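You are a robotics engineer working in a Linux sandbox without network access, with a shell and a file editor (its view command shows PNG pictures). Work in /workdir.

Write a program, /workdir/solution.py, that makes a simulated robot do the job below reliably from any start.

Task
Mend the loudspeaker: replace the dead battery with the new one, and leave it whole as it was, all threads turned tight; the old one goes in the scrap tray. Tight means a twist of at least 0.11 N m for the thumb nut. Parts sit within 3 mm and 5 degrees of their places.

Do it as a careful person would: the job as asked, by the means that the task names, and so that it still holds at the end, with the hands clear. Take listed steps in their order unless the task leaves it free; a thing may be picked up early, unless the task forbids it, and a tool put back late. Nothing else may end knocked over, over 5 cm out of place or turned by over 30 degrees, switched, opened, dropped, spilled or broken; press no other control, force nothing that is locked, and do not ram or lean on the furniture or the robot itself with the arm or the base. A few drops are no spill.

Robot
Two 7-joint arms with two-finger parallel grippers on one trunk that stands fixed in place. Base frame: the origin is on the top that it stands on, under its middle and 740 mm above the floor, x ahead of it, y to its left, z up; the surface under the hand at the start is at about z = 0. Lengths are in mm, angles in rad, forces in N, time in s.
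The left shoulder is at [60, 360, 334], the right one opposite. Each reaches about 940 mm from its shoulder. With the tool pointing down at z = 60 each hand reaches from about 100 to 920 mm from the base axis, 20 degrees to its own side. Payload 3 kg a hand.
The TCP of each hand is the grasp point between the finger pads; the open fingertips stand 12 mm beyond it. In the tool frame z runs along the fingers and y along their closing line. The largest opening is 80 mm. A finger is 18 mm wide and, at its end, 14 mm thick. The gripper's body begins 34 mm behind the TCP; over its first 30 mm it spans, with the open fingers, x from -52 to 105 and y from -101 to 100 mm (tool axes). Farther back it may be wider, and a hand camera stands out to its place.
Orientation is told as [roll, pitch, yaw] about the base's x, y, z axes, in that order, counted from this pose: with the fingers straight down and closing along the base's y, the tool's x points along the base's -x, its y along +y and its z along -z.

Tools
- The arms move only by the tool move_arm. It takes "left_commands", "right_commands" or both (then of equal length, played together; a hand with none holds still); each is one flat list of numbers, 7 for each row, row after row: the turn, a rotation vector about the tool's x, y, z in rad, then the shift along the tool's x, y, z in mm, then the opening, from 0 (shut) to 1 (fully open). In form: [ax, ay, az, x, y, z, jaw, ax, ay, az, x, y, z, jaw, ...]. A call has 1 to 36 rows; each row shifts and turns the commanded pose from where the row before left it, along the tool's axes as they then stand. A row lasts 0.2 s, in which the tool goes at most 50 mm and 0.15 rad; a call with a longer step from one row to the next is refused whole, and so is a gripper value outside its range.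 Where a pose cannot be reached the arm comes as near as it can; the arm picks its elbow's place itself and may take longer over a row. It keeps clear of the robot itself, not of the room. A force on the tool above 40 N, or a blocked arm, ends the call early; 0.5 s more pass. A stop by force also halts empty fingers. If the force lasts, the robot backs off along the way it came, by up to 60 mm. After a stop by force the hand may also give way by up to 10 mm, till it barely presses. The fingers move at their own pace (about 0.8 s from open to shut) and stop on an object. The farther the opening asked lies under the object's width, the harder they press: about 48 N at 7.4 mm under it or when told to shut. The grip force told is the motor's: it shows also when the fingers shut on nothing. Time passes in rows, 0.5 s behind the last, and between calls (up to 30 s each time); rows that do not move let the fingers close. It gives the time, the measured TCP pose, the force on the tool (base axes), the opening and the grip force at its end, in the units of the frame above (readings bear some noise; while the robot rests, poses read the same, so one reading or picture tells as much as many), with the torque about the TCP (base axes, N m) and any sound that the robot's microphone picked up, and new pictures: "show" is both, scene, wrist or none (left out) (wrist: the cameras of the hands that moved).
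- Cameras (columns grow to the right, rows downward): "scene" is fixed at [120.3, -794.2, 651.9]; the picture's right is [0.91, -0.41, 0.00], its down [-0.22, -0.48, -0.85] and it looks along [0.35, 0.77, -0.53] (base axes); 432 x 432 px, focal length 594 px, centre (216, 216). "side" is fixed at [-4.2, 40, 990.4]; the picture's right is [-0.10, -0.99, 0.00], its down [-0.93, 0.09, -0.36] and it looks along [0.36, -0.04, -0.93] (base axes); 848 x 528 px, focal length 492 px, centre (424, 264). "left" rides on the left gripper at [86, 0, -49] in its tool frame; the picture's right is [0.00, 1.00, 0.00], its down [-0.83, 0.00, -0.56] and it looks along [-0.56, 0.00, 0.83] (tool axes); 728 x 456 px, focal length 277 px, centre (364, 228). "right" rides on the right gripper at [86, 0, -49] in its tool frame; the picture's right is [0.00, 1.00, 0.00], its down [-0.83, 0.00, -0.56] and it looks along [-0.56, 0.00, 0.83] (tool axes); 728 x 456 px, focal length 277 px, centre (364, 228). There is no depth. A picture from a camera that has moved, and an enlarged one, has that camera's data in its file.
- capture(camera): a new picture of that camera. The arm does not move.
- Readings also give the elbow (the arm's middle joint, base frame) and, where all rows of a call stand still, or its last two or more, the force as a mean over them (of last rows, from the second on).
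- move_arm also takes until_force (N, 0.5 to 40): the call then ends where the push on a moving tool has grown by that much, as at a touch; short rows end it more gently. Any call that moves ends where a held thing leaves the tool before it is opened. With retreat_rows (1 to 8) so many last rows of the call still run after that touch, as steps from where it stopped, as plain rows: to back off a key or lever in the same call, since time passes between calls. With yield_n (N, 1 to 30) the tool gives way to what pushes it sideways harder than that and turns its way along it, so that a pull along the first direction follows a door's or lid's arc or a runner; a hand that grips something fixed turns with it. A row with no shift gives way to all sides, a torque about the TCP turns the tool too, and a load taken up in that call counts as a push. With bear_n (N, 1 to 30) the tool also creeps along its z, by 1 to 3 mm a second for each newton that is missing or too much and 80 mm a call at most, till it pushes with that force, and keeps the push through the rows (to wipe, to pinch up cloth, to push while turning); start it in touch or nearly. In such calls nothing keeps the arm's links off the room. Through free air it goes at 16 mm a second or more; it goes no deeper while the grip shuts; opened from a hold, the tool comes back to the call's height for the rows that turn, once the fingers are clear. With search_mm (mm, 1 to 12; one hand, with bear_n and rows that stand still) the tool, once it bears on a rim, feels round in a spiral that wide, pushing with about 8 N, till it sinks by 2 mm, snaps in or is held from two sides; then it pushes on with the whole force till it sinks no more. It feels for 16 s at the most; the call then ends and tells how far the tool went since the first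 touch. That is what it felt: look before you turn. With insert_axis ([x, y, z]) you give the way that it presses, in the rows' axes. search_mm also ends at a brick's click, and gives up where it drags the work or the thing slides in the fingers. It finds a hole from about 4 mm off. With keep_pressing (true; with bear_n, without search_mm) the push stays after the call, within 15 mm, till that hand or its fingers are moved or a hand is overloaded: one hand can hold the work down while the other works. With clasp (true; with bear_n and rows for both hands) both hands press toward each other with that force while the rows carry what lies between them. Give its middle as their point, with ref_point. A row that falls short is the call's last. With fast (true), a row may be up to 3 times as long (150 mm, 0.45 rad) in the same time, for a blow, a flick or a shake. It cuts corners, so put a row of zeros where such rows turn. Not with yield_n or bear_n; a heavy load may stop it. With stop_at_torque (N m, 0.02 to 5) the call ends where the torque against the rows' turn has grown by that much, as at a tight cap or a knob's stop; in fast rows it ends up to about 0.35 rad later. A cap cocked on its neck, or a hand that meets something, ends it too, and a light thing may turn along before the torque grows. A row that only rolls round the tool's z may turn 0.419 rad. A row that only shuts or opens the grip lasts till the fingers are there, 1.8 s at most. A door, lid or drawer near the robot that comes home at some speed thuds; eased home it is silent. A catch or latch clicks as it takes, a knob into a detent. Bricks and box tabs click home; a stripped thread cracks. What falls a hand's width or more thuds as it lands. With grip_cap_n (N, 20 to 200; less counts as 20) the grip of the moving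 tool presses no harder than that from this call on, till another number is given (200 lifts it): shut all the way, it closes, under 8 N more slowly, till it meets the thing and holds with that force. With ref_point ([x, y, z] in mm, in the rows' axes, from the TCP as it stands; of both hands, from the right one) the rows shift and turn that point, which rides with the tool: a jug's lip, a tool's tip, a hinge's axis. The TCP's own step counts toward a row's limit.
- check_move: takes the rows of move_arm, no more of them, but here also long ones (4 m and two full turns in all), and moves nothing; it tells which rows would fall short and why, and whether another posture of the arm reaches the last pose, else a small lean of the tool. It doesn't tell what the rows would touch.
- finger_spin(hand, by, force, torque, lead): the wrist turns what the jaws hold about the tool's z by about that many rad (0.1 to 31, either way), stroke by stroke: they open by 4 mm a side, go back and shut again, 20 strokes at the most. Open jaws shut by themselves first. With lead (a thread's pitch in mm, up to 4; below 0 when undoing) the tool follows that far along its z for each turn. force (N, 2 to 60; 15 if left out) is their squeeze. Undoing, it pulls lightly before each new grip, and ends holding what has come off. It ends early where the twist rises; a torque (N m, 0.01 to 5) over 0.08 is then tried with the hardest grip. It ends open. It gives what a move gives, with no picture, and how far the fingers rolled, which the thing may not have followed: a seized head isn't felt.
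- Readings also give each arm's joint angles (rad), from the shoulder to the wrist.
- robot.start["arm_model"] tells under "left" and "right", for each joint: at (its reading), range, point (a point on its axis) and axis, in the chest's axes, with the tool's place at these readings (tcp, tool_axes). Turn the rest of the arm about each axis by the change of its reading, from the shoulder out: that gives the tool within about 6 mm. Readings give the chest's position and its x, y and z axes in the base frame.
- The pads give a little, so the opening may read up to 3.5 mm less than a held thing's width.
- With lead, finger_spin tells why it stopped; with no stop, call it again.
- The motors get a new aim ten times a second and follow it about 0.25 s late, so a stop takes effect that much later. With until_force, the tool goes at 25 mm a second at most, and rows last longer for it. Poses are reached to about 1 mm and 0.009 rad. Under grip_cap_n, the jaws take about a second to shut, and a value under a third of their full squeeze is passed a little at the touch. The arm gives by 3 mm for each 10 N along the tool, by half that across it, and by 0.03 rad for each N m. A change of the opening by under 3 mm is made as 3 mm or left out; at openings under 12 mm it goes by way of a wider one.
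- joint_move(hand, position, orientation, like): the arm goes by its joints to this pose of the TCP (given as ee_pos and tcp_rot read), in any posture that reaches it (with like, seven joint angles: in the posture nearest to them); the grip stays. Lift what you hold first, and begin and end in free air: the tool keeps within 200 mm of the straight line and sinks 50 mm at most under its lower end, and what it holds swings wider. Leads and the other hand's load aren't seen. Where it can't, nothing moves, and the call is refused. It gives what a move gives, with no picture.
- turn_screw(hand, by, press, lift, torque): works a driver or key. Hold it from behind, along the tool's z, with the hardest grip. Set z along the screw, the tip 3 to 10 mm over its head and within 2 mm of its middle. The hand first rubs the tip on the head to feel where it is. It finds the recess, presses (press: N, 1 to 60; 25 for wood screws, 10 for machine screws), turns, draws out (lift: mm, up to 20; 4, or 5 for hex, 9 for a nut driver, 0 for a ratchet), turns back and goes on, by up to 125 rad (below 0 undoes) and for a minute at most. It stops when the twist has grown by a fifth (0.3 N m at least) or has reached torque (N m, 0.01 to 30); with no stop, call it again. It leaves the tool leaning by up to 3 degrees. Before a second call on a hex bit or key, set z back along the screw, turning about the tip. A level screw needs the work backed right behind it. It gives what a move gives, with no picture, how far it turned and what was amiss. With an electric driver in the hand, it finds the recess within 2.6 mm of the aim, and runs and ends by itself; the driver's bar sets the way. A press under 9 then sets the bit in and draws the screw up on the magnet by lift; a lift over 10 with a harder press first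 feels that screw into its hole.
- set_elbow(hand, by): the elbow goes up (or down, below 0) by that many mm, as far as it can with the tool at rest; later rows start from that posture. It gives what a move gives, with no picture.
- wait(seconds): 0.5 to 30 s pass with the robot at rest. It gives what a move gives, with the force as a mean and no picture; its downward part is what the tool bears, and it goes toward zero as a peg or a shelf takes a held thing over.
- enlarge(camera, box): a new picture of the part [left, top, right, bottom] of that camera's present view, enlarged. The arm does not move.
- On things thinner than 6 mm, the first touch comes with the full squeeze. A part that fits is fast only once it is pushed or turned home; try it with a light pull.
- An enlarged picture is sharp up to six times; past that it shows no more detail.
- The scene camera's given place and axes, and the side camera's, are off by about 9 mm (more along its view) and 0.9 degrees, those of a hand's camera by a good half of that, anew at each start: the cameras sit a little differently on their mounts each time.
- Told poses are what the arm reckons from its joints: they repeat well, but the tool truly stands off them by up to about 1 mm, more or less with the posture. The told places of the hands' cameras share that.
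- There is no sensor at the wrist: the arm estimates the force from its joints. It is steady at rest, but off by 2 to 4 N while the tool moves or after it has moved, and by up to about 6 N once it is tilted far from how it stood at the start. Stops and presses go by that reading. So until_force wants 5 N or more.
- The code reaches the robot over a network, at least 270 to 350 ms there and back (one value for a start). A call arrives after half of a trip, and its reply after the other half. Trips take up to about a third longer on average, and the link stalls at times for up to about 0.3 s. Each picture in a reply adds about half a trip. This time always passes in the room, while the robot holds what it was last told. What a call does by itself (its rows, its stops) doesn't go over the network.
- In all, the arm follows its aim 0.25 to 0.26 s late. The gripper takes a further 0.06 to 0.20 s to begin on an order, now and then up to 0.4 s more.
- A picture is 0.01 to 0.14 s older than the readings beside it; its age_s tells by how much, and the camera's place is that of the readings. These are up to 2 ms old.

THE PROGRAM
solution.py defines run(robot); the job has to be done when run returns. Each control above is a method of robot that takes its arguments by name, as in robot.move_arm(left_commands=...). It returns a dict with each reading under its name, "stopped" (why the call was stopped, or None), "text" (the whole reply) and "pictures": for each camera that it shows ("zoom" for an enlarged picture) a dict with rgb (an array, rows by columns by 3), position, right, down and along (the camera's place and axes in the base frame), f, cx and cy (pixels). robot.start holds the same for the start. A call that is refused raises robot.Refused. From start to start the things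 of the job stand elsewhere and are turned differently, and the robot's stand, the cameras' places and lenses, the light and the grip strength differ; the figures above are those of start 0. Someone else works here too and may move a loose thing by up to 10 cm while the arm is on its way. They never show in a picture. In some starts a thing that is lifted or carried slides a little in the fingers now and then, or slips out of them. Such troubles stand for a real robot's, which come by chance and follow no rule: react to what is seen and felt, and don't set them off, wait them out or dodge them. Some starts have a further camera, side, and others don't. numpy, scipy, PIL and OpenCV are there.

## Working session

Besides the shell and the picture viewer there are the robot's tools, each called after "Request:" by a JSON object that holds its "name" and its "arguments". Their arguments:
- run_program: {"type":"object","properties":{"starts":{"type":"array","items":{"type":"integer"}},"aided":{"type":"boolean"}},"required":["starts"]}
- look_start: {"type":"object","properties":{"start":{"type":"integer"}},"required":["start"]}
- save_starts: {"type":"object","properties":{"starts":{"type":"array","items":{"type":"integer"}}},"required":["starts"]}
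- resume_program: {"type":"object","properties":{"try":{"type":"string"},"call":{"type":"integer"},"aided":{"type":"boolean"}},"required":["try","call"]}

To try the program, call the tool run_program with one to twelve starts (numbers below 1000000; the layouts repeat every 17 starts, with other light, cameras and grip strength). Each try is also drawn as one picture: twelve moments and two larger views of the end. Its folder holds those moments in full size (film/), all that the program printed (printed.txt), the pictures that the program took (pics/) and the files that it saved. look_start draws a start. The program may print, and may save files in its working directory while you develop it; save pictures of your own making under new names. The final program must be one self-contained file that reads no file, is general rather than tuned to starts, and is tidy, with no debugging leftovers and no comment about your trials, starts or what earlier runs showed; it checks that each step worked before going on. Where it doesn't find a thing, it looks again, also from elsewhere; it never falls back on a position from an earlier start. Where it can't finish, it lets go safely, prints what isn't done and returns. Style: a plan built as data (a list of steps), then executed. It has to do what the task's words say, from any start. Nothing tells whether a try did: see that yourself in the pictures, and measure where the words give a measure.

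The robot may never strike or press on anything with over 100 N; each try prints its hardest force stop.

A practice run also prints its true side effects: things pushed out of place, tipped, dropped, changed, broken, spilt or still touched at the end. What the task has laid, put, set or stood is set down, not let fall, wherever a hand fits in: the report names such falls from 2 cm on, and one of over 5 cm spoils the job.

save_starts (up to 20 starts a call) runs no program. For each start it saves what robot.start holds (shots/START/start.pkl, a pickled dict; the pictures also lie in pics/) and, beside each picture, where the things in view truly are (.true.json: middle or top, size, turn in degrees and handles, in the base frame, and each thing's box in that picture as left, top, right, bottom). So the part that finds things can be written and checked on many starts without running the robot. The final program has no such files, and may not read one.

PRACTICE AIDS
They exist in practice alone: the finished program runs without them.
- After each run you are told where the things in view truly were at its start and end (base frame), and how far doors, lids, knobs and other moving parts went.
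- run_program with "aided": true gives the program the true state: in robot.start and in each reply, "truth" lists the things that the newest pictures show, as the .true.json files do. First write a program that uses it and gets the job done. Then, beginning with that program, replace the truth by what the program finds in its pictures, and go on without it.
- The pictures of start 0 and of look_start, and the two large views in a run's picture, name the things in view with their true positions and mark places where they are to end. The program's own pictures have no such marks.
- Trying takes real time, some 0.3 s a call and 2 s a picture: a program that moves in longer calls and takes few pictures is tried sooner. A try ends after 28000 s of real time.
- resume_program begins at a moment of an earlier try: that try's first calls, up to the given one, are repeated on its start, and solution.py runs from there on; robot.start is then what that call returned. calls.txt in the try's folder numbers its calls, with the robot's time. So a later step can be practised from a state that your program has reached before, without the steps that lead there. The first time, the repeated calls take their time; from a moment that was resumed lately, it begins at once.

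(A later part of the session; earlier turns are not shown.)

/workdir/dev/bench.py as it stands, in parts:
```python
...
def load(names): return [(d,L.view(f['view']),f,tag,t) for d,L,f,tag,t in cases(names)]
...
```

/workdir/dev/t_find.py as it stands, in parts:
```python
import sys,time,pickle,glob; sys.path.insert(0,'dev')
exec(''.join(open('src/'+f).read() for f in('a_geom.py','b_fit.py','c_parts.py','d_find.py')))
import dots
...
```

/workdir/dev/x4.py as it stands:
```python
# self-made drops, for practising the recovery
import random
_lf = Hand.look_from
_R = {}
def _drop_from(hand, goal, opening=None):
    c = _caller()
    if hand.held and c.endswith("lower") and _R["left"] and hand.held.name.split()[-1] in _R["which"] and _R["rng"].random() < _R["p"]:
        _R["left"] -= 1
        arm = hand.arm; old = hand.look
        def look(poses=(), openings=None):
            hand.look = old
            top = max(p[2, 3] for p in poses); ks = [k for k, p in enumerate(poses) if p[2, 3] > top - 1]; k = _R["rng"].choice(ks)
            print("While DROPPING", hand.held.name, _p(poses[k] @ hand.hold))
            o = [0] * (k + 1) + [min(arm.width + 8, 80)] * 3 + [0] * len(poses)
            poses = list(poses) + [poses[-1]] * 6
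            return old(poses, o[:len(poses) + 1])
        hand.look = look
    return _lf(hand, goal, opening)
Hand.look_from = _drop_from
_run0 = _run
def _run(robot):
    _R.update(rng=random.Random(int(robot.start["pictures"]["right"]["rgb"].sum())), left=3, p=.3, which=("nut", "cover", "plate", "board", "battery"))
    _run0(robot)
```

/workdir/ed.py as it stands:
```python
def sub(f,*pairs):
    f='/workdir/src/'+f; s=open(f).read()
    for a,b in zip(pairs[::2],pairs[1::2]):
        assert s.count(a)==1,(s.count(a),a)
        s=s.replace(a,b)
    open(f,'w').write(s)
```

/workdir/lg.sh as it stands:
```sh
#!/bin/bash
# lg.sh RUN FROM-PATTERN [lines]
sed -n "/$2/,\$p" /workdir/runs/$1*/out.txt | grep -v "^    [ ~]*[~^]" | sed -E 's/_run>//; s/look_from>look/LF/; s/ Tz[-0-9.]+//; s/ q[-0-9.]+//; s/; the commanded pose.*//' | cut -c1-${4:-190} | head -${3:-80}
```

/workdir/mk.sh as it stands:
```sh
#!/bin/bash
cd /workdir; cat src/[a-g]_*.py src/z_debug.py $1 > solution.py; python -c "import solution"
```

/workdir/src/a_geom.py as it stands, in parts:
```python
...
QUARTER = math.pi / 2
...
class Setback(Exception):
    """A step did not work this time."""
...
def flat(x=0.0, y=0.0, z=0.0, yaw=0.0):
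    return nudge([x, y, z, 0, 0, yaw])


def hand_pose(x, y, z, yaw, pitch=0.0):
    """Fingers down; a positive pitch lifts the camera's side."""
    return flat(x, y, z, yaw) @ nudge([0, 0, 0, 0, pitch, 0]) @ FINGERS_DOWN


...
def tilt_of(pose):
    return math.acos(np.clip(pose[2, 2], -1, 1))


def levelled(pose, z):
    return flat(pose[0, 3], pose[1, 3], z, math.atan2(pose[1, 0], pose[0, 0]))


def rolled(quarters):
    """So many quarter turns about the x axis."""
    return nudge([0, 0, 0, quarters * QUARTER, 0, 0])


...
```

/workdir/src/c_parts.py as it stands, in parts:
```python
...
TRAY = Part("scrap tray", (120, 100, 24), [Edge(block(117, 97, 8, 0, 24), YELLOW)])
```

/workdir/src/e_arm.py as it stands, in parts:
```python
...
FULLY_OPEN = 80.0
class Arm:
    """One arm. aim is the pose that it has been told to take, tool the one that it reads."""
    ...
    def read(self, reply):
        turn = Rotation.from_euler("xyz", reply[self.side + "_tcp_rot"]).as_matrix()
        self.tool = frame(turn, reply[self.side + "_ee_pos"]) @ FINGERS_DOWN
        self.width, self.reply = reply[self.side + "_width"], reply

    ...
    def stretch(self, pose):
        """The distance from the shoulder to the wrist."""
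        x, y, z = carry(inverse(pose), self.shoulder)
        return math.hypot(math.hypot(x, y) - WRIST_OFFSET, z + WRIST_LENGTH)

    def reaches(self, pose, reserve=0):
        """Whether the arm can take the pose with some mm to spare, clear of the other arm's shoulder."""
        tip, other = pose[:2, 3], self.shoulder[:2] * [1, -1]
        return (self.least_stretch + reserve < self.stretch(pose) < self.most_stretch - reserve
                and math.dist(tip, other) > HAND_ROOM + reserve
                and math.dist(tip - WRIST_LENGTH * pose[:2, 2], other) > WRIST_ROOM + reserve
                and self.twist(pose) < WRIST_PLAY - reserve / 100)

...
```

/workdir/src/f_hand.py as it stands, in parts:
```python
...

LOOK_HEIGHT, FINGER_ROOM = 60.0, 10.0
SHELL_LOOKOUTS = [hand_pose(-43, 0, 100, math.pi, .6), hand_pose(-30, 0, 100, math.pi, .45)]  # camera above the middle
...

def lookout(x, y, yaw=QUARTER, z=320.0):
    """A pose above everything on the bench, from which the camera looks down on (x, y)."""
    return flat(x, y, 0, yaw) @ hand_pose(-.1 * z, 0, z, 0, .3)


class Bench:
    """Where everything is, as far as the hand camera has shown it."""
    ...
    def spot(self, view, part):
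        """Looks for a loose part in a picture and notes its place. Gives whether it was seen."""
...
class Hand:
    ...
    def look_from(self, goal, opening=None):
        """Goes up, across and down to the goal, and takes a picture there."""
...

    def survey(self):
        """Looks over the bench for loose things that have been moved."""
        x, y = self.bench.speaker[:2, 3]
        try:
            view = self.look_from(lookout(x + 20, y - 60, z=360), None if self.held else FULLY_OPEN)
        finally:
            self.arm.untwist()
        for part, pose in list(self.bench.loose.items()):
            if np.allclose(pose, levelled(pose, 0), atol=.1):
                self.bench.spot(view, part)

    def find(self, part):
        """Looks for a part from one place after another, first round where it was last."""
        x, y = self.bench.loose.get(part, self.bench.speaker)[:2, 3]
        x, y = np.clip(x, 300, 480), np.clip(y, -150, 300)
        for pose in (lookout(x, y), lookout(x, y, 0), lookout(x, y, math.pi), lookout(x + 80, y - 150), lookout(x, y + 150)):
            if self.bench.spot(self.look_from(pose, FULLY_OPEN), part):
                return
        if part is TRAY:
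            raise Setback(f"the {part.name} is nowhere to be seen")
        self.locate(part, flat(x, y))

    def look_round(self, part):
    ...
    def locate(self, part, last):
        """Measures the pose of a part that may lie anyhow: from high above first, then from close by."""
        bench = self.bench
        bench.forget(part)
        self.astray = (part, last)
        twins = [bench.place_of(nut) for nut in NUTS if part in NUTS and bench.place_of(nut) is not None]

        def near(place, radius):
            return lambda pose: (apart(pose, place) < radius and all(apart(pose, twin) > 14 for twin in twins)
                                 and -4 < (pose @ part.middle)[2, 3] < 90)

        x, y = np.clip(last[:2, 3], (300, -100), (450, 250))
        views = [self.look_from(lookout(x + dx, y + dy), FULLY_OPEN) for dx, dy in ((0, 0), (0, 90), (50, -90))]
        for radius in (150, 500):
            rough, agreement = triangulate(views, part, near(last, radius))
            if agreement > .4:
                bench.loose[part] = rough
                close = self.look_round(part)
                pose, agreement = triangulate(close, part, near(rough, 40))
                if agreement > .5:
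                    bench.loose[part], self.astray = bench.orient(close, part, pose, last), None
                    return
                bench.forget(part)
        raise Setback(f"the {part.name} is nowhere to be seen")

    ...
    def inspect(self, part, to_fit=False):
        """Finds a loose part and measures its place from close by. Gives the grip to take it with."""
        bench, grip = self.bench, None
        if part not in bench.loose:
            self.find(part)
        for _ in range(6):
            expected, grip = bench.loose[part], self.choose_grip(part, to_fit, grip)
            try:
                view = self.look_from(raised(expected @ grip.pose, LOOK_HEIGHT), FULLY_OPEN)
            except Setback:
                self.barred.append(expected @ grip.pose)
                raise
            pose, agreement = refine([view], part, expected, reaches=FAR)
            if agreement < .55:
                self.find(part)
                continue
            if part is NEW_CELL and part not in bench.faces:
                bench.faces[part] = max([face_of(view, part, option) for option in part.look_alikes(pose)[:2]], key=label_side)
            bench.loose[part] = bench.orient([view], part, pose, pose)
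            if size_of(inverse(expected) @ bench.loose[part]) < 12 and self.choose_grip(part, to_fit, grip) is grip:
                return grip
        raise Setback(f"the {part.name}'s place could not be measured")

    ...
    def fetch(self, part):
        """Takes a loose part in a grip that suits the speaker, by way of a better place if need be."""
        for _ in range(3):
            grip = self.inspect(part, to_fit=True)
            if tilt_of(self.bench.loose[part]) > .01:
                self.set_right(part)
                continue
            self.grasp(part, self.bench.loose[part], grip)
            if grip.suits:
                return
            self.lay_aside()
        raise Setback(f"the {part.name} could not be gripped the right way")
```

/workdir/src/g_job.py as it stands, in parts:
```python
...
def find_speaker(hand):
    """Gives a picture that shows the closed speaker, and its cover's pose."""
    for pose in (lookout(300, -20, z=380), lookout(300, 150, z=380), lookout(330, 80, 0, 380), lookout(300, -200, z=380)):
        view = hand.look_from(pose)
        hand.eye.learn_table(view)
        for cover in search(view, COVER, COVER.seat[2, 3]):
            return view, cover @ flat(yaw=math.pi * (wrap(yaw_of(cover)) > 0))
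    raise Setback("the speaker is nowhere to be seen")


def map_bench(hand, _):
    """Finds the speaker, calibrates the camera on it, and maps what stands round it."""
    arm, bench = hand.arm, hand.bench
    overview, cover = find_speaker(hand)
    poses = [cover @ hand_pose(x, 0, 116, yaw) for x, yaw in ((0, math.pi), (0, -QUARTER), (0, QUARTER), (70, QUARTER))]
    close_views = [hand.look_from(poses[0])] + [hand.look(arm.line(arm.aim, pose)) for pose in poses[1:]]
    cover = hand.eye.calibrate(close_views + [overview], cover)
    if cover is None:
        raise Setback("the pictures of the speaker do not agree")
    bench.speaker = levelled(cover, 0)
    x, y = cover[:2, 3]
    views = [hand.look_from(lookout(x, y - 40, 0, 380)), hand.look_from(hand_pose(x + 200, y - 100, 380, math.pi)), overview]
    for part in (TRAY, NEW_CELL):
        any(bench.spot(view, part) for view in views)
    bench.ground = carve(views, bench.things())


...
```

```bash
cd /workdir && cat > /tmp/e5.py <<'EOF'
from ed import sub
sub('a_geom.py', '''def rolled(quarters):''', '''def lies_flat(pose):
    """Whether a part lies upright on the table."""
    return np.allclose(pose, levelled(pose, 0), atol=.01)


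def rolled(quarters):''')
sub('f_hand.py', '''def lookout(x, y, yaw=QUARTER, z=320.0):
    """A pose above everything on the bench, from which the camera looks down on (x, y)."""
    return flat(x, y, 0, yaw) @ hand_pose(-.1 * z, 0, z, 0, .3)


''', '', '''    def survey(self):''', '''    def look_down(self, x, y, yaw=QUARTER, z=320.0):
        """Takes a picture of the bench round (x, y) from above everything, or from as near as the arm reaches."""
        places = np.linspace((x, y), BENCH_MIDDLE, 20)
        poses = [flat(*place, 0, yaw) @ hand_pose(-.1 * z, 0, z, 0, .3) for place in places]
        return self.look_from(max(poses, key=lambda pose: self.arm.reaches(pose, 15)), None if self.held else FULLY_OPEN)

    def survey(self):''',
'''view = self.look_from(lookout(x + 20, y - 60, z=360), None if self.held else FULLY_OPEN)''', '''view = self.look_down(x + 20, y - 60, z=360)''',
'''            if np.allclose(pose, levelled(pose, 0), atol=.1):''', '''            if lies_flat(pose):''',
'''        x, y = self.bench.loose.get(part, self.bench.speaker)[:2, 3]
        x, y = np.clip(x, 300, 480), np.clip(y, -150, 300)
        for pose in (lookout(x, y), lookout(x, y, 0), lookout(x, y, math.pi), lookout(x + 80, y - 150), lookout(x, y + 150)):
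            if self.bench.spot(self.look_from(pose, FULLY_OPEN), part):
                return
        if part is TRAY:
            raise Setback(f"the {part.name} is nowhere to be seen")
        self.locate(part, flat(x, y))
''', '''        last = self.bench.loose.get(part, self.bench.speaker)
        x, y = np.clip(last[:2, 3], (300, -150), (480, 300))
        for dx, dy, yaw in [(0, 0, QUARTER), (0, 0, 0), (0, 0, math.pi), (80, -150, QUARTER), (0, 150, QUARTER)]:
            if lies_flat(last) and self.bench.spot(self.look_down(x + dx, y + dy, yaw), part):
                return
        if part is TRAY:
            raise Setback(f"the {part.name} is nowhere to be seen")
        self.locate(part, last)
''', '''views = [self.look_from(lookout(x + dx, y + dy), FULLY_OPEN) for dx, dy in ((0, 0), (0, 90), (50, -90))]''',
'''views = [self.look_down(x + dx, y + dy) for dx, dy in ((0, 0), (-40, 90), (50, -90))]''',
'''            if agreement < .55:
                self.find(part)''', '''            if agreement < (.55 if lies_flat(pose) else .4):
                self.find(part)''',
'''            if tilt_of(self.bench.loose[part]) > .01:
                self.set_right''', '''            if not lies_flat(self.bench.loose[part]):
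                self.set_right''',
'LOOK_HEIGHT, FINGER_ROOM = 60.0, 10.0', 'LOOK_HEIGHT, FINGER_ROOM, BENCH_MIDDLE = 60.0, 10.0, (330.0, 0.0)')
sub('g_job.py', '''    for pose in (lookout(300, -20, z=380), lookout(300, 150, z=380), lookout(330, 80, 0, 380), lookout(300, -200, z=380)):
        view = hand.look_from(pose)
''', '''    for x, y, yaw in [(300, -20, QUARTER), (300, 150, QUARTER), (330, 80, 0), (300, -200, QUARTER)]:
        view = hand.look_down(x, y, yaw, 380)
''', 'views = [hand.look_from(lookout(x, y - 40, 0, 380)), ', 'views = [hand.look_down(x, y - 40, 0, 380), ')
EOF
PYTHONPATH=/workdir python /tmp/e5.py; python - <<'EOF'
s=open('/workdir/dev/x4.py').read()
s=s.replace('''            o = [0] * (k + 1) + [min(arm.width + 8, 80)] * 3 + [0] * len(poses)
            poses = list(poses) + [poses[-1]] * 6
''','''            o = [0] * (k + 1) + [min(arm.width + 8, 80)] * 3 + [0] * 20
            poses = list(poses[:k + 4]); poses += [poses[-1]] * 7
''')
open('/workdir/dev/x4.py','w').write(s)
EOF
python - <<'EOF'
exec(open('/workdir/dev/lib.py').read())
class R: start=pickle.load(open('shots/0/start.pkl','rb'))
arm=Arm(R,'right')
for X,Y in ((318,230),(268,230),(318,30)):
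  for x,y,yaw,z in ((X+20,Y-60,QUARTER,360),(X,Y-40,0,380),(300,150,QUARTER,380),(300,-200,QUARTER,380),(480,300,math.pi,320)):
    places=np.linspace((x,y),BENCH_MIDDLE,20); poses=[flat(*p,0,yaw)@hand_pose(-.1*z,0,z,0,.3) for p in places]
    ok=[arm.reaches(p,15) for p in poses]; print((x,y,round(yaw,1),z),places[np.argmax(ok)].round(),any(ok),round(arm.stretch(poses[0])))
  print('far',round(arm.stretch(hand_pose(X+200,Y-100,380,math.pi))))
EOF
./lg.sh 037_start69 "DROPPING left" 400 150 | grep -v "spot v\|>stroke\|survey" | head -60
```

```text
(338, 170, 1.6, 360) [338. 170.] True 590
(318, 190, 0, 380) [318. 190.] True 588
(300, 150, 1.6, 380) [300. 150.] True 567
(300, -200, 1.6, 380) [ 300. -200.] True 335
(480, 300, 3.1, 320) [472. 284.] True 701
far 635
(288, 170, 1.6, 360) [288. 170.] True 572
(268, 190, 0, 380) [268. 190.] True 568
(300, 150, 1.6, 380) [300. 150.] True 567
(300, -200, 1.6, 380) [ 300. -200.] True 335
(480, 300, 3.1, 320) [472. 284.] True 701
far 605
(338, -30, 1.6, 360) [338. -30.] True 439
(318, -10, 0, 380) [318. -10.] True 445
(300, 150, 1.6, 380) [300. 150.] True 567
(300, -200, 1.6, 380) [ 300. -200.] True 335
(480, 300, 3.1, 320) [472. 284.] True 701
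far 520
While DROPPING left nut (323.3 -102.7 73.1 | -158.6 t0.0)
#77 t266 remove>lay_aside>touch_down>lower>_drop_from>LF>look (340.4 -175.2 69.0 | 153.2 t0.3) d[0.4, -0.0, -0.1] F[0.5, -2.9, 2.1] w0.0
While trying to unscrew the left nut: the left nut slipped out of the fingers.
#80 t277 recover>locate>_drop_from>LF (340.3 -132.5 320.9 | 90.1 t17.4) d[-0.1, -0.5, 0.9] F[1.3, 1.5, -0.2] w79.5
#81 t280 recover>locate>_drop_from>LF (340.1 -42.6 319.6 | 90.1 t17.4) d[-0.3, -0.6, -0.4] F[0.7, 0.2, 0.5] w79.5
#82 t283 recover>locate>_drop_from>LF (389.8 -222.3 320.7 | 90.0 t17.4) d[-0.6, -0.3, 0.7] F[1.5, -0.7, 0.7] w79.5
     tri v25 left nut (329.0 -123.5 4.8 | -6.4 t2.9) a0.88 TRUE [([329.0, -125.0, 5.0], 45.0, 0, [0.0, 10.0]), ([311.0, -101.0, 5.0], 27.0, 0, [0.0, 1
#83 t287 recover>locate>look_round>_drop_from>LF (329.5 -125.5 95.0 | 90.3 t0.3) d[0.5, -2.0, 0.2] F[0.2, -0.1, 2.3] w79.5
#84 t291 recover>locate>look_round>_drop_from>LF (329.1 -123.8 95.1 | 0.0 t0.4) d[0.1, -0.3, 0.3] F[0.8, 0.0, 0.9] w79.5
#85 t298 recover>locate>look_round>_drop_from>LF (329.1 -123.5 94.9 | -180.0 t0.2) d[0.1, 0.0, 0.1] F[2.4, 0.4, 1.4] w79.5
     tri v28 left nut (329.4 -124.8 4.7 | 3.5 t0.6) a0.90 TRUE [([329.0, -125.0, 5.0], 45.0, 0, [0.0, 10.0]), ([311.0, -101.0, 5.0], 27.0, 0, [0.0, 10
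     grip 20 0 False
#86 t302 remove>inspect>_drop_from>LF (329.2 -125.0 75.8 | 123.7 t17.5) d[-0.1, -0.2, -0.2] F[0.4, 0.0, 2.2] w79.5
     fit v31 left nut (329.3 -124.8 0.0 | -176.5 t0.0) -> (329.2 -124.5 0.0 | -176.1 t0.0) a1.00 TRUE [329.0, -125.0] 45.0 0 z0.0
     grip 20 0 False
== take out the driver plate
#88 t310 remove>take_out>inspect_speaker>_drop_from>LF (267.8 79.4 110.6 | 90.4 t0.4) d[-0.4, -0.5, -1.2] F[-0.2, -1.4, 1.6] w79.5
     fit v33 driver plate (268.2 79.9 30.8 | -89.5 t0.0) -> (268.4 80.6 30.8 | -89.3 t0.0) a0.97 TRUE [268.0, 80.0] -89.0 0 z31.0
#89 t315 remove>take_out>grasp (268.6 80.1 51.4 | 90.9 t0.4) d[0.2, -0.5, -0.4] F[-1.6, -1.4, 2.0] w56.4
#90 t316 remove>take_out>grasp>look (268.5 80.1 51.3 | 90.9 t0.4) d[0.1, -0.5, -0.5] F[-1.6, -1.5, 2.1] w45.5
     fit v34 driver plate (268.4 80.6 30.8 | -89.3 t0.0) -> (268.6 80.2 30.8 | -89.5 t0.0) a0.89 TRUE [269.0, 80.0] -89.0 0 z30.0
     fit v34 driver plate (268.6 80.2 30.8 | -89.5 t0.0) -> (268.6 80.2 30.9 | -89.5 t0.1) a0.89 TRUE [269.0, 80.0] -89.0 0 z30.0
#91 t322 remove>lay_aside>touch_down>lower>_drop_from>LF (356.1 -220.3 76.2 | 91.1 t0.7) d[1.2, -0.2, 0.7] F[0.7, -0.4, 2.2] w45.5
     fit v35 driver plate (356.2 -220.3 55.8 | -89.3 t0.3) -> (356.1 -220.3 55.8 | -89.2 t0.3) a0.81 TRUE [356.0, -220.0] -89.0 0 z55.0
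     fit v35 driver plate (356.2 -220.3 55.8 | -89.3 t0.3) -> (356.2 -220.3 55.8 | -89.3 t0.3) a0.82 TRUE [356.0, -220.0] -89.0 0 z55.0
#92 t327 remove>lay_aside>touch_down>lower (355.8 -220.5 23.5 | 91.1 t0.4) d[0.9, -0.4, 8.0] F[2.3, 0.5, 3.0] w45.2 stopped in row 21: TOUCH
#93 t329 remove>lay_aside>touch_down>lower (355.5 -220.6 23.5 | 91.1 t0.4) d[0.6, -0.5, 8.0] F[-0.2, -0.8, -0.2] w45.2 stopped in row 3: TOUCH
#94 t330 remove>lay_aside>touch_down>lower>look (355.7 -220.6 23.4 | 91.1 t0.4) d[0.8, -0.5, -0.1] F[-0.3, 0.1, 1.2] w45.2
     fit v36 driver plate (355.8 -220.5 3.0 | -89.3 t0.1) -> (355.7 -220.1 0.2 | -89.1 t0.3) a0.81 TRUE [355.0, -220.0] -89.0 0 z0.0
     fit v36 driver plate (355.8 -220.5 3.0 | -89.3 t0.1) -> (355.8 -220.5 3.0 | -89.3 t0.1) a0.06 TRUE [355.0, -220.0] -89.0 0 z0.0
     gap 0.1
#95 t332 remove>lay_aside>let_go (355.7 -220.5 23.4 | 91.1 t0.4) d[0.8, -0.4, -0.1] F[-0.3, 0.2, 1.6] w55.1
#96 t333 remove>lay_aside>look (354.7 -220.7 83.4 | 91.1 t0.8) d[-0.2, -0.6, -0.1] F[1.8, -0.6, 2.1] w55.1
     fit v37 driver plate (355.0 -220.0 0.0 | -89.3 t0.0) -> (355.4 -219.4 0.0 | -89.0 t0.0) a1.00 TRUE [355.0, -220.0] -89.0 0 z0.0
== take out the board
#98 t343 remove>take_out>inspect_speaker>_drop_from>LF (268.0 79.7 103.1 | 0.9 t0.3) d[-0.4, -0.9, -0.9] F[-0.9, -0.6, 0.3] w79.9
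     fit v39 board (268.4 80.6 29.0 | -89.3 t0.0) -> (268.5 80.6 29.0 | -89.4 t0.0) a0.84 TRUE [268.0, 80.0] -89.0 0 z29.0
#99 t348 remove>take_out>grasp (268.6 79.7 43.2 | 0.9 t0.3) d[0.1, -0.9, -0.8] F[0.0, -0.7, 3.9] w22.4
#100 t349 remove>take_out>grasp>look (268.6 79.7 43.0 | 0.9 t0.3) d[0.1, -0.9, -1.0] F[0.0, -1.0, 3.8] w11.2
     fit v40 board (268.5 80.6 29.0 | -89.4 t0.0) -> (268.3 80.1 29.0 | -89.3 t0.0) a0.65 TRUE [268.0, 79.0] -89.0 0 z29.0
     fit v40 board (268.3 80.1 29.0 | -89.3 t0.0) -> (268.7 79.8 28.5 | -89.4 t0.4) a0.74 TRUE [268.0, 79.0] -89.0 0 z29.0
While DROPPING board (248.0 24.4 73.0 | -52.0 t0.2)
#101 t356 remove>lay_aside>touch_down>lower>_drop_from>LF>look (221.0 -55.6 69.3 | 90.9 t0.4) d[0.6, -0.9, 0.3] F[0.6, 0.2, 3.4] w0.0
While trying to take out the board: the board slipped out of the fingers.
#104 t366 recover>locate>_drop_from>LF (299.3 -88.4 319.7 | 90.2 t17.3) d[-0.7, -0.5, -0.3] F[1.1, -0.5, -0.2] w79.9
#105 t368 recover>locate>_drop_from>LF (300.4 1.8 319.6 | 90.2 t17.3) d[0.4, -0.3, -0.4] F[0.0, -0.4, 1.6] w79.9
#106 t371 recover>locate>_drop_from>LF (350.1 -178.2 319.9 | 89.9 t17.4) d[0.1, -0.3, -0.1] F[1.5, 0.0, 0.9] w79.9
     tri v42 board (215.7 13.5 6.4 | 95.1 t168.7) a0.82 TRUE [([214.0, 14.0, 9.0], -87.0, 11, [0.0, 17.0])]
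#107 t376 recover>locate>look_round>_drop_from>LF (215.1 12.7 96.7 | 89.9 t0.4) d[-0.6, -0.8, 0.3] F[-0.3, -2.5, -0.5] w79.9
#108 t380 recover>locate>look_round>_drop_from>LF (214.8 13.3 96.4 | 179.9 t0.2) d[-0.9, -0.2, -0.0] F[-0.3, -1.6, 2.2] w79.9
#109 t387 recover>locate>look_round>_drop_from>LF (214.8 12.6 96.5 | 0.0 t0.2) d[-0.9, -0.9, 0.1] F[-1.1, 0.7, 0.9] w79.9
     tri v45 board (215.3 13.8 4.7 | 93.3 t11.8) a0.89 TRUE [([214.0, 14.0, 9.0], -87.0, 11, [0.0, 17.0])]
     grip 2 0 False
#110 t390 recover>set_right>inspect>_drop_from>LF (212.0 13.3 78.8 | 3.3 t5.7) d[-0.4, -0.3, 0.2] F[0.7, -1.9, 1.6] w79.9
     fit v48 board (215.5 13.8 3.9 | -86.7 t11.8) -> (215.4 13.8 3.9 | -86.6 t11.8) a0.93 TRUE [214.0, 14.0] -87.0 11 z0.0
     grip 2 0 False
#111 t395 recover>set_right>grasp (211.8 13.8 19.8 | 3.2 t5.6) d[-0.5, 0.2, 1.2] F[-0.3, -2.8, 8.1] w22.1
#112 t397 recover>set_right>grasp>look (212.0 14.3 19.9 | 3.2 t5.6) d[-0.3, 0.7, 1.3] F[-1.2, -2.5, 10.2] w10.9
     fit v49 board (215.4 13.8 3.9 | -86.6 t11.8) -> (215.6 14.5 3.9 | -87.6 t11.8) a0.80 TRUE [215.0, 14.0] -88.0 11 z0.0
     fit v49 board (215.6 14.5 3.9 | -87.6 t11.8) -> (215.6 14.4 3.8 | -87.5 t11.3) a0.80 TRUE [215.0, 14.0] -88.0 11 z0.0
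```

```bash
cd /workdir && python - <<'EOF'
from ed import sub
sub('a_geom.py','return np.allclose(pose, levelled(pose, 0), atol=.01)','return tilt_of(pose) < .01 and abs(pose[2, 3]) < .2')
EOF
./mk.sh dev/x4.py
```

```text
(no output)
```

Request:
{"name": "run_program", "arguments": {"starts": [67,68,70,71,72,73], "aided": true}}

```text
start 67: the program ran to its end; ended at 808 s after 232 calls; force stops 0; side effects: none; picture: runs/038_start67/film.png
truly, at the start (base frame, mm): new battery middle [398.0, 226.0, 5.0], turned 51.0 degrees; grille cover middle [268.0, 230.0, 40.0], turned -90.0 degrees; scrap tray top [275.0, -2.0, 4.0], turned -111.0 degrees; leaflet middle [549.0, 303.0, 133.0], turned -88.0 degrees; scrap tray middle [275.0, -2.0, 12.0], turned 69.0 degrees; speaker back shell middle [268.0, 230.0, 28.0], turned -90.0 degrees; power bank sleeve middle [418.0, -225.0, 41.0], turned -90.0 degrees
truly, at the end (base frame, mm): new battery middle [268.0, 230.0, 23.0], turned -90.0 degrees; grille cover middle [268.0, 230.0, 40.0], turned -90.0 degrees; dead battery middle [278.0, -2.0, 9.0], turned -81.0 degrees; scrap tray top [275.0, -2.0, 4.0], turned -111.0 degrees; speaker back shell middle [268.0, 230.0, 28.0], turned -90.0 degrees; scrap tray middle [275.0, -2.0, 12.0], turned 69.0 degrees; leaflet middle [549.0, 303.0, 133.0], turned -88.0 degrees
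While DROPPING board (269.2 231.4 175.0 | -89.5 t0.3)
While trying to take out the board: the board slipped out of the fingers.
The loudspeaker is mended. cpu 22

start 68: the program ran to its end; ended at 949 s after 263 calls; force stops 0; side effects: none; picture: runs/038_start68/film.png
truly, at the start (base frame, mm): new battery middle [201.0, -104.0, 5.0], turned -62.0 degrees; grille cover middle [318.0, 30.0, 40.0], turned -90.0 degrees; scrap tray top [366.0, -155.0, 4.0], turned -103.0 degrees; power bank sleeve middle [468.0, -425.0, 41.0], turned -90.0 degrees; leaflet middle [586.0, -18.0, 133.0], turned -95.0 degrees; upper cell spacer middle [403.0, -490.0, 12.0], turned -90.0 degrees; leaflet middle [637.0, -690.0, 133.0], turned -90.0 degrees; lower cell spacer middle [338.0, -490.0, 7.0], turned -90.0 degrees; speaker back shell middle [318.0, 30.0, 28.0], turned -90.0 degrees; round cell middle [258.0, -380.0, 36.0], turned -90.0 degrees; round cell middle [258.0, -414.0, 36.0], turned -90.0 degrees; round cell middle [258.0, -448.0, 36.0], turned -90.0 degrees; round cell middle [258.0, -482.0, 36.0], turned -90.0 degrees; power bank top plate middle [478.0, -690.0, 4.0], turned -90.0 degrees; scrap tray middle [366.0, -155.0, 12.0], turned 77.0 degrees
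truly, at the end (base frame, mm): new battery middle [318.0, 29.0, 23.0], turned -89.0 degrees; amplifier board middle [318.0, 29.0, 33.0], turned -90.0 degrees; driver plate middle [319.0, 29.0, 39.0], turned -90.0 degrees; thumb nut middle [234.0, 185.0, 5.0], turned 69.0 degrees; thumb nut middle [318.0, -28.0, 51.0], turned -45.0 degrees; grille cover middle [205.0, 38.0, 21.0], turned -91.0 degrees; dead battery middle [368.0, -154.0, 9.0], turned -164.0 degrees; scrap tray top [366.0, -155.0, 4.0], turned -103.0 degrees; speaker back shell middle [318.0, 30.0, 28.0], turned -90.0 degrees
While DROPPING cover (205.0 35.0 91.0 | -90.0 t0.0)
While trying to take off the cover: the cover slipped out of the fingers.
While DROPPING left nut (317.6 87.9 73.0 | -88.6 t0.2)
While trying to unscrew the left nut: the left nut slipped out of the fingers.
While trying to screw the left nut tight: the left nut did not go into its place.
While DROPPING left nut (234.1 185.4 73.3 | -0.4 t0.3)
While trying to screw the left nut tight: the left nut slipped out of the fingers.
While trying to screw the left nut tight: the left nut did not go into its place.
While trying to screw the left nut tight: the left nut did not go into its place.
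While trying to screw the left nut tight: the left nut did not go into its place.
Not done: screw the left nut tight; clip the cover on; check the speaker and stand back. cpu 31

start 70: the program ran to its end; ended at 862 s after 242 calls; force stops 0; side effects: none; picture: runs/038_start70/film.png
truly, at the start (base frame, mm): new battery middle [222.0, -42.0, 5.0], turned -56.0 degrees; grille cover middle [318.0, 80.0, 40.0], turned -90.0 degrees; scrap tray top [383.0, -163.0, 4.0], turned 73.0 degrees; leaflet middle [613.0, 176.0, 133.0], turned -96.0 degrees; speaker back shell middle [318.0, 80.0, 28.0], turned -90.0 degrees; power bank sleeve middle [468.0, -375.0, 41.0], turned -90.0 degrees; scrap tray middle [383.0, -163.0, 12.0], turned -107.0 degrees
truly, at the end (base frame, mm): new battery middle [318.0, 79.0, 23.0], turned -90.0 degrees; grille cover middle [318.0, 80.0, 40.0], turned -90.0 degrees; dead battery middle [385.0, -161.0, 9.0], turned -78.0 degrees; scrap tray top [383.0, -163.0, 4.0], turned 73.0 degrees; speaker back shell middle [318.0, 80.0, 28.0], turned -90.0 degrees; scrap tray middle [383.0, -163.0, 12.0], turned -107.0 degrees; leaflet middle [613.0, 176.0, 133.0], turned -96.0 degrees
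While DROPPING left nut (351.6 189.1 73.3 | -126.6 t0.2)
While trying to unscrew the left nut: the left nut slipped out of the fingers.
While DROPPING driver plate (307.8 173.6 73.0 | -90.0 t0.1)
While trying to take out the driver plate: the driver plate slipped out of the fingers.
While DROPPING board (363.5 79.4 67.0 | -89.6 t0.2)
While trying to take out the board: the board slipped out of the fingers.
The loudspeaker is mended. cpu 30

start 71: the program ran to its end; ended at 963 s after 264 calls; force stops 0; side effects: none; picture: runs/038_start71/film.png
truly, at the start (base frame, mm): new battery middle [352.0, -41.0, 5.0], turned -27.0 degrees; grille cover middle [318.0, 130.0, 40.0], turned -90.0 degrees; scrap tray top [374.0, -181.0, 4.0], turned 103.0 degrees; leaflet middle [583.0, 198.0, 133.0], turned -93.0 degrees; power bank sleeve middle [468.0, -325.0, 41.0], turned -90.0 degrees; scrap tray middle [374.0, -181.0, 12.0], turned -77.0 degrees; upper cell spacer middle [403.0, -390.0, 12.0], turned -90.0 degrees; round cell middle [258.0, -280.0, 36.0], turned -90.0 degrees; speaker back shell middle [318.0, 130.0, 28.0], turned -90.0 degrees; round cell middle [258.0, -314.0, 36.0], turned -90.0 degrees; lower cell spacer middle [338.0, -390.0, 7.0], turned -90.0 degrees; round cell middle [258.0, -348.0, 36.0], turned -90.0 degrees
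truly, at the end (base frame, mm): new battery middle [318.0, 129.0, 23.0], turned -90.0 degrees; grille cover middle [318.0, 130.0, 40.0], turned -90.0 degrees; dead battery middle [376.0, -184.0, 9.0], turned 163.0 degrees; scrap tray top [374.0, -181.0, 4.0], turned 103.0 degrees; speaker back shell middle [318.0, 130.0, 28.0], turned -90.0 degrees; leaflet middle [583.0, 198.0, 133.0], turned -93.0 degrees; scrap tray middle [374.0, -181.0, 12.0], turned -77.0 degrees
While trying to put in the new battery: the new battery slipped out of the fingers.
While DROPPING right nut (205.7 -25.1 74.1 | 3.0 t0.3)
While trying to screw the right nut tight: the right nut slipped out of the fingers.
While DROPPING cover (318.7 129.5 96.4 | -89.7 t0.0)
While trying to clip the cover on: the cover slipped out of the fingers.
The loudspeaker is mended. cpu 30

start 72: the program ran to its end; ended at 835 s after 239 calls; force stops 0; side effects: none; picture: runs/038_start72/film.png
truly, at the start (base frame, mm): new battery middle [405.0, -39.0, 5.0], turned -126.0 degrees; grille cover middle [318.0, 130.0, 40.0], turned -90.0 degrees; scrap tray top [258.0, -100.0, 4.0], turned 55.0 degrees; power bank sleeve middle [468.0, -325.0, 41.0], turned -90.0 degrees; leaflet middle [576.0, 37.0, 133.0], turned -83.0 degrees; speaker back shell middle [318.0, 130.0, 28.0], turned -90.0 degrees; upper cell spacer middle [403.0, -390.0, 12.0], turned -90.0 degrees
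truly, at the end (base frame, mm): new battery middle [317.0, 130.0, 23.0], turned -89.0 degrees; grille cover middle [318.0, 130.0, 40.0], turned -90.0 degrees; dead battery middle [261.0, -100.0, 9.0], turned -95.0 degrees; scrap tray top [258.0, -100.0, 4.0], turned 55.0 degrees; leaflet middle [576.0, 37.0, 133.0], turned -83.0 degrees; speaker back shell middle [318.0, 130.0, 28.0], turned -90.0 degrees; scrap tray middle [258.0, -100.0, 12.0], turned -125.0 degrees
While DROPPING cover (205.0 125.0 91.0 | -90.0 t0.0)
While trying to take off the cover: the cover slipped out of the fingers.
While DROPPING right nut (312.5 144.6 73.2 | -88.1 t0.2)
While trying to unscrew the right nut: the right nut slipped out of the fingers.
While DROPPING board (415.0 125.0 67.0 | -89.9 t0.0)
While trying to take out the board: the board slipped out of the fingers.
The loudspeaker is mended. cpu 27

start 73: the program ran to its end; ended at 474 s after 136 calls; force stops 0; side effects: none; picture: runs/038_start73/film.png
truly, at the start (base frame, mm): new battery middle [151.0, 48.0, 5.0], turned 158.0 degrees; grille cover middle [318.0, 230.0, 40.0], turned -90.0 degrees; scrap tray top [264.0, -37.0, 4.0], turned 177.0 degrees; leaflet middle [561.0, 303.0, 133.0], turned -95.0 degrees; power bank sleeve middle [468.0, -225.0, 41.0], turned -90.0 degrees; speaker back shell middle [318.0, 230.0, 28.0], turned -90.0 degrees
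truly, at the end (base frame, mm): new battery middle [151.0, 48.0, 5.0], turned 158.0 degrees; amplifier board middle [401.0, 231.0, 5.0], turned -90.0 degrees; driver plate middle [461.0, -10.0, 8.0], turned -90.0 degrees; thumb nut middle [385.0, 95.0, 5.0], turned 31.0 degrees; thumb nut middle [387.0, 4.0, 5.0], turned 43.0 degrees; grille cover middle [205.0, 170.0, 21.0], turned -90.0 degrees; dead battery middle [264.0, -40.0, 9.0], turned -61.0 degrees; scrap tray top [264.0, -37.0, 4.0], turned 177.0 degrees; round cell middle [258.0, -180.0, 36.0], turned -90.0 degrees; round cell middle [258.0, -214.0, 36.0], turned -90.0 degrees; round cell middle [258.0, -248.0, 36.0], turned -90.0 degrees; round cell middle [258.0, -282.0, 36.0], turned -90.0 degrees; scrap tray middle [264.0, -37.0, 12.0], turned -3.0 degrees; round cell middle [258.0, -316.0, 36.0], turned -90.0 degrees; power bank sleeve middle [468.0, -225.0, 41.0], turned -90.0 degrees; lower cell spacer middle [338.0, -290.0, 7.0], turned -90.0 degrees
While DROPPING board (400.0 230.0 67.0 | -89.7 t0.0)
While trying to take out the board: the board slipped out of the fingers.
While DROPPING dead battery (265.1 -36.5 74.0 | -62.8 t0.0)
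While trying to put the dead battery in the scrap tray: the dead battery slipped out of the fingers.
While trying to put the dead battery in the scrap tray: a pose was out of reach.
While trying to put the dead battery in the scrap tray: a pose was out of reach.
While trying to put the dead battery in the scrap tray: a pose was out of reach.
While trying to put the dead battery in the scrap tray: a pose was out of reach.
Not done: put the dead battery in the scrap tray; put in the new battery; put back the board; put back the driver plate; screw the right nut tight; screw the le cpu 23
```

```bash
cd /workdir && ./lg.sh 038_start73 "DROPPING dead" 400 240 | grep -v "spot v\|>stroke\|survey" | sed 's/_drop_from>//' | head -16; echo; ./lg.sh 038_start68 "== screw the left" 400 190 | grep -v "spot v\|>stroke\|survey" | sed 's/_drop_from>//' | head -22;  ./lg.sh 038_start68 "DROPPING left" 400 220 | grep "tri v" | head -4
```

```text
While DROPPING dead battery (265.1 -36.5 74.0 | -62.8 t0.0)
#112 t389 scrap>lower>LF>look (265.1 -37.1 50.7 | 117.5 t0.3) d[0.1, -0.7, -0.5] F[1.8, 3.4, 0.6] w0.0
While trying to put the dead battery in the scrap tray: the dead battery slipped out of the fingers.
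#114 t398 recover>locate>look_down>LF (299.8 -69.3 320.1 | 90.0 t17.1) d[-0.2, 0.0, 0.1] F[2.5, 2.1, 0.7] w80.0
#115 t400 recover>locate>look_down>LF (259.8 21.4 319.6 | 90.0 t17.1) d[-0.2, 0.7, -0.4] F[1.9, 2.6, 0.0] w80.0
#116 t403 recover>locate>look_down>LF (349.8 -159.7 321.1 | 90.1 t17.1) d[-0.2, -0.4, 1.1] F[0.1, 3.0, 1.4] w80.0
     tri v48 dead battery (256.5 -178.2 1.0 | 90.1 t14.4) a0.79 TRUE [([264.0, -40.0, 9.0], -61.0, 0, [4.0, 14.0])]
#117 t408 recover>locate>look_round>LF (256.7 -135.3 79.7 | 89.9 t28.6) d[0.2, -0.3, -0.3] F[1.7, 1.7, -1.1] w80.0
#118 t410 recover>locate>look_round>LF (256.8 -135.4 79.8 | 89.8 t28.6) d[0.3, -0.4, -0.2] F[1.9, 1.7, -1.3] w80.0
#119 t413 recover>locate>look_round>LF (256.1 -96.8 149.9 | 89.9 t28.6) d[-0.4, -0.1, -0.3] F[0.8, 1.9, -0.4] w80.0
     tri v51 dead battery (258.0 -180.2 6.6 | 108.3 t146.5) a0.64 TRUE [([264.0, -40.0, 9.0], -61.0, 0, [4.0, 14.0])]
     grip 20 0 False
#120 t418 scrap>inspect>LF (251.6 -169.4 78.0 | 78.1 t42.2) d[0.3, -0.2, -0.0] F[0.1, 3.4, 1.2] w80.0
     fit v54 dead battery (260.7 -179.8 2.5 | -91.6 t33.5) -> (268.1 -177.5 2.5 | -90.3 t33.5) a0.32
#121 t421 scrap>inspect>find>locate>look_down>LF (299.3 -131.5 320.2 | 90.1 t17.2) d[-0.7, 0.5, 0.2] F[-0.5, 2.4, -1.2] w80.0
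#122 t424 scrap>inspect>find>locate>look_down>LF (259.4 -41.6 320.1 | 90.1 t17.2) d[-0.6, 0.4, 0.1] F[1.7, 1.5, 0.1] w80.0

== screw the left nut tight
#196 t695 screw_on>bring>inspect_speaker>LF (318.5 28.1 112.0 | 90.3 t0.3) d[0.5, -0.9, 0.2] F[2.1, 0.4, 0.0] w79.9
     fit v88 driver plate (318.0 29.0 30.8 | -89.6 t0.0) -> (318.2 29.1 30.8 | -89.9 t0.0) a0.95 TRUE [318.0, 29.0] -90.0 0 z31.0
     grip 0 0 True
#197 t700 screw_on>bring>fetch>inspect>LF (390.6 217.1 73.5 | 179.8 t0.1) d[0.3, -0.7, -0.8] F[2.9, -0.9, 2.1] w79.9
     fit v89 left nut (390.3 217.8 -0.0 | -0.1 t0.0) -> (385.8 212.8 0.0 | 0.2 t0.0) a0.86 TRUE [389.0, 213.0] 86.0 90 z-3.0
     grip 0 0 True
#198 t704 screw_on>bring>fetch>grasp (385.9 211.9 13.8 | -179.7 t0.1) d[0.1, -0.9, -0.5] F[1.6, 1.2, 1.3] w27.8
#199 t706 screw_on>bring>fetch>grasp>look (386.0 211.8 14.1 | -179.7 t0.1) d[0.2, -1.0, -0.2] F[1.5, 1.0, 1.8] w16.5
     fit v90 left nut (385.8 212.8 0.0 | 0.2 t0.0) -> (385.6 211.1 0.0 | 0.1 t0.0) a0.62 TRUE [389.0, 212.0] 91.0 90 z-2.0
     fit v90 left nut (385.6 211.1 0.0 | 0.1 t0.0) -> (385.6 211.1 0.0 | 0.1 t0.0) a0.60 TRUE [389.0, 212.0] 91.0 90 z-2.0
#200 t710 screw_on>insert>lower>LF (317.7 87.3 81.3 | -123.5 t0.2) d[-0.0, -0.5, -0.2] F[4.2, -1.7, 2.9] w16.5
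     fit v91 left nut (318.1 86.6 67.2 | 56.2 t0.1) -> (318.1 86.6 67.1 | 56.2 t0.1) a0.56 TRUE [319.0, 90.0] 147.0 90 z65.0
     fit v91 left nut (318.1 86.6 67.2 | 56.2 t0.1) -> (318.1 86.6 67.2 | 56.2 t0.1) a0.60 TRUE [319.0, 90.0] 147.0 90 z65.0
#201 t714 screw_on>insert>lower (317.7 88.1 66.8 | -123.5 t0.2) d[-0.0, 0.3, 6.3] F[3.3, 0.2, 2.9] w16.5 stopped in row 12: TOUCH
     gap 1.3
#202 t721 screw_on>insert (322.4 89.3 60.7 | -123.3 t0.2) d[4.7, 1.5, -6.1] F[1.7, 0.6, 3.3] w16.5 the right tool went since the first touch: [4.5, 1.3, -5.7] stopped in row 2: it sank and b
#203 t722 screw_on>insert (322.3 89.4 61.7 | -123.3 t0.2) d[-0.1, 0.1, 0.2] F[3.1, 1.2, 1.4] w16.5
While trying to screw the left nut tight: the left nut did not go into its place.
#204 t726 lay_aside>touch_down>lower>LF (235.6 185.8 68.7 | -179.5 t0.1) d[0.2, 0.1, -0.4] F[5.8, 0.8, 1.3] w16.5
     fit v92 left nut (235.2 185.1 54.6 | 0.3 t0.1) -> (235.3 185.1 54.6 | 0.3 t0.1) a0.60 TRUE [239.0, 186.0] 90.0 90 z52.0
     fit v92 left nut (235.2 185.1 54.6 | 0.3 t0.1) -> (235.2 185.1 54.6 | 0.3 t0.1) a0.58 TRUE [239.0, 186.0] 90.0 90 z52.0
     tri v31 left nut (317.4 159.3 6.7 | -0.5 t31.7) a0.97 TRUE [([317.0, 158.0, 9.0], 176.0, 90, [-3.0, 20.0]), ([265.0, 231.0, 5.0], 122.0, 0, [0.0, 10.0])]
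     tri v34 left nut (317.0 158.6 8.2 | -1.3 t22.2) a0.62 TRUE [([317.0, 158.0, 9.0], 176.0, 90, [-3.0, 20.0]), ([265.0, 231.0, 5.0], 122.0, 0, [0.0, 10.0])]
     tri v99 left nut (238.5 185.2 7.7 | 83.0 t94.8) a0.94 TRUE [([239.0, 185.0, 9.0], 91.0, 90, [-3.0, 20.0]), ([318.0, -28.0, 51.0], -45.0, 0, [47.0, 56.0])]
     tri v102 left nut (238.7 184.8 8.1 | 85.6 t91.3) a1.00 TRUE [([239.0, 185.0, 9.0], 91.0, 90, [-3.0, 20.0])]
```

```bash
cd /workdir && ./lg.sh 038_start68 "tri v102" 400 200 | grep -v "spot v\|>stroke\|survey" | sed 's/_drop_from>//' | head -48
```

```text
     tri v102 left nut (238.7 184.8 8.1 | 85.6 t91.3) a1.00 TRUE [([239.0, 185.0, 9.0], 91.0, 90, [-3.0, 20.0])]
     grip 28 3 True
#222 t800 recover>set_right>inspect>LF (237.8 184.8 77.7 | -177.7 t6.9) d[-1.1, -1.2, -0.3] F[3.3, 1.8, 1.4] w79.9
     fit v105 left nut (243.5 185.0 8.0 | 99.0 t88.7) -> (243.6 184.6 8.0 | 99.5 t88.7) a0.94 TRUE [239.0, 185.0] 91.0 90 z-3.0
     grip 28 3 True
#223 t804 recover>set_right>grasp (238.6 184.7 17.8 | -177.2 t6.9) d[-0.4, -0.9, -0.2] F[2.0, 0.3, 2.3] w27.3
#224 t806 recover>set_right>grasp>look (238.8 184.7 18.2 | -177.3 t6.7) d[-0.2, -0.9, 0.2] F[2.0, 0.2, 3.1] w16.5
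     fit v106 left nut (243.6 184.6 8.0 | 99.5 t88.7) -> (243.5 183.7 8.0 | 101.1 t88.7) a0.71 TRUE [239.0, 184.0] 90.0 89 z-3.0
     fit v106 left nut (243.5 183.7 8.0 | 101.1 t88.7) -> (243.7 183.8 8.1 | 101.1 t88.7) a0.75 TRUE [239.0, 184.0] 90.0 89 z-3.0
#225 t814 recover>set_right>lay_aside>touch_down>lower>LF (350.2 229.6 71.9 | -1.0 t43.0) d[-0.3, -0.3, -0.2] F[0.6, 1.2, 4.2] w16.5
     fit v107 left nut (339.7 229.6 68.0 | -89.2 t133.3) -> (339.6 229.6 68.0 | -89.2 t133.3) a0.75 TRUE [343.0, 230.0] -19.0 133 z54.0
     fit v107 left nut (339.7 229.6 68.0 | -89.2 t133.3) -> (339.7 229.6 68.0 | -89.2 t133.3) a0.77 TRUE [343.0, 230.0] -19.0 133 z54.0
#226 t820 recover>set_right>lay_aside>touch_down>lower (350.4 229.6 16.5 | -1.0 t43.0) d[-0.1, -0.3, 4.4] F[5.1, 0.8, 4.8] w16.5 stopped in row 22: TOUCH
     gap -0.6
#227 t821 recover>set_right>lay_aside>let_go (350.3 229.6 16.4 | -1.5 t43.1) d[-0.2, -0.3, -0.1] F[4.0, 0.7, 3.9] w26.7
#228 t822 recover>set_right>lay_aside>look (349.8 229.7 76.8 | -1.5 t42.9) d[-0.7, -0.2, 0.3] F[2.9, 1.5, 0.7] w26.7
     fit v108 left nut (340.0 230.0 0.0 | -89.6 t0.0) -> (349.2 229.3 0.0 | -89.7 t0.0) a1.00 TRUE [349.0, 229.0] -17.0 180 z0.0
#229 t828 screw_on>bring>inspect_speaker>LF (318.6 27.7 112.2 | 90.3 t0.0) d[0.4, -1.1, 0.4] F[3.6, 1.4, 1.3] w79.9
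     fit v109 driver plate (318.2 28.8 30.8 | -89.6 t0.0) -> (318.4 28.8 30.8 | -89.7 t0.0) a0.95 TRUE [319.0, 29.0] -90.0 0 z31.0
     grip 0 0 True
#230 t831 screw_on>bring>fetch>inspect>LF (348.6 229.2 73.8 | 90.3 t0.0) d[-0.6, -0.1, -0.5] F[1.9, 0.4, 1.1] w79.9
     fit v110 left nut (349.2 229.3 0.0 | -89.7 t0.0) -> (349.2 228.7 0.0 | -88.3 t0.0) a1.00 TRUE [349.0, 229.0] -17.0 180 z0.0
     grip 0 0 True
#231 t836 screw_on>bring>fetch>grasp (348.8 229.0 14.3 | 91.7 t0.1) d[-0.4, 0.3, -0.0] F[5.6, 1.1, 2.2] w27.8
#232 t837 screw_on>bring>fetch>grasp>look (349.0 228.7 13.3 | 91.7 t0.0) d[-0.2, 0.0, -1.0] F[4.3, 0.5, 1.5] w16.5
     fit v111 left nut (349.2 228.7 0.0 | -88.3 t0.0) -> (348.8 228.0 0.0 | -87.2 t0.0) a0.80 TRUE [349.0, 229.0] -17.0 180 z0.0
     fit v111 left nut (348.8 228.0 0.0 | -87.2 t0.0) -> (348.8 227.9 0.1 | -87.2 t0.1) a0.80 TRUE [349.0, 229.0] -17.0 180 z0.0
#233 t844 screw_on>insert>lower>LF (317.4 86.7 80.9 | -123.5 t0.2) d[-0.0, 0.3, -0.6] F[4.0, 1.1, 1.4] w16.5
     fit v112 left nut (318.0 87.2 67.7 | 57.6 t0.3) -> (318.0 87.3 67.7 | 57.6 t0.4) a0.71 TRUE [317.0, 87.0] 128.0 180 z68.0
     fit v112 left nut (318.0 87.2 67.7 | 57.6 t0.3) -> (318.0 87.2 67.7 | 57.6 t0.3) a0.69 TRUE [317.0, 87.0] 128.0 180 z68.0
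#234 t848 screw_on>insert>lower (317.3 86.9 60.4 | -123.5 t0.2) d[-0.1, 0.5, 0.7] F[3.5, 0.8, 4.3] w16.5 stopped in row 12: TOUCH
     gap -4.3
While trying to screw the left nut tight: the left nut did not go into its place.
#235 t852 lay_aside>touch_down>lower>LF (233.6 185.1 67.8 | 179.4 t0.2) d[-0.7, -0.1, -0.5] F[2.9, 0.4, 4.2] w16.5
     fit v113 left nut (234.3 184.8 54.6 | 0.5 t0.2) -> (234.4 184.9 54.6 | 0.5 t0.3) a0.68 TRUE [234.0, 185.0] 71.0 180 z54.0
     fit v113 left nut (234.3 184.8 54.6 | 0.5 t0.2) -> (234.3 184.8 54.6 | 0.5 t0.2) a0.71 TRUE [234.0, 185.0] 71.0 180 z54.0
#236 t858 lay_aside>touch_down>lower (234.0 185.9 13.4 | 179.4 t0.2) d[-0.3, 0.7, 5.1] F[4.4, -0.7, 1.2] w16.5 stopped in row 22: TOUCH
     gap 0.1
#237 t860 lay_aside>let_go (234.0 185.9 13.4 | 179.4 t0.2) d[-0.3, 0.7, 0.0] F[4.5, -0.5, 0.5] w26.5
#238 t861 lay_aside>look (233.6 185.2 72.9 | 179.3 t0.2) d[-0.7, -0.0, -0.5] F[1.6, 1.0, 0.0] w26.5
     fit v114 left nut (235.0 185.0 0.0 | 0.3 t0.0) -> (234.6 185.5 0.0 | 0.4 t0.0) a0.97 TRUE [234.0, 186.0] 71.0 180 z0.0
#240 t870 screw_on>bring>inspect_speaker>LF (318.1 28.4 112.0 | 90.2 t0.1) d[-0.3, -0.4, 0.2] F[3.4, 1.5, 1.6] w79.9
     fit v116 driver plate (318.4 28.8 30.8 | -89.7 t0.0) -> (318.2 28.6 30.8 | -89.7 t0.0) a0.94 TRUE [319.0, 29.0] -90.0 0 z31.0
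     grip 0 0 True
#241 t875 screw_on>bring>fetch>inspect>LF (233.7 185.0 74.4 | -180.0 t0.1) d[-0.7, -0.2, 0.1] F[2.9, 1.7, 1.2] w79.9
     fit v117 left nut (234.4 185.2 0.0 | -0.1 t0.0) -> (234.2 185.4 0.0 | 1.7 t0.0) a0.97 TRUE [234.0, 186.0] 71.0 180 z0.0
     grip 0 0 True
#242 t880 screw_on>bring>fetch>grasp (233.9 185.5 14.5 | -178.2 t0.2) d[-0.3, 0.1, 0.2] F[4.6, 0.5, 2.8] w27.3
```

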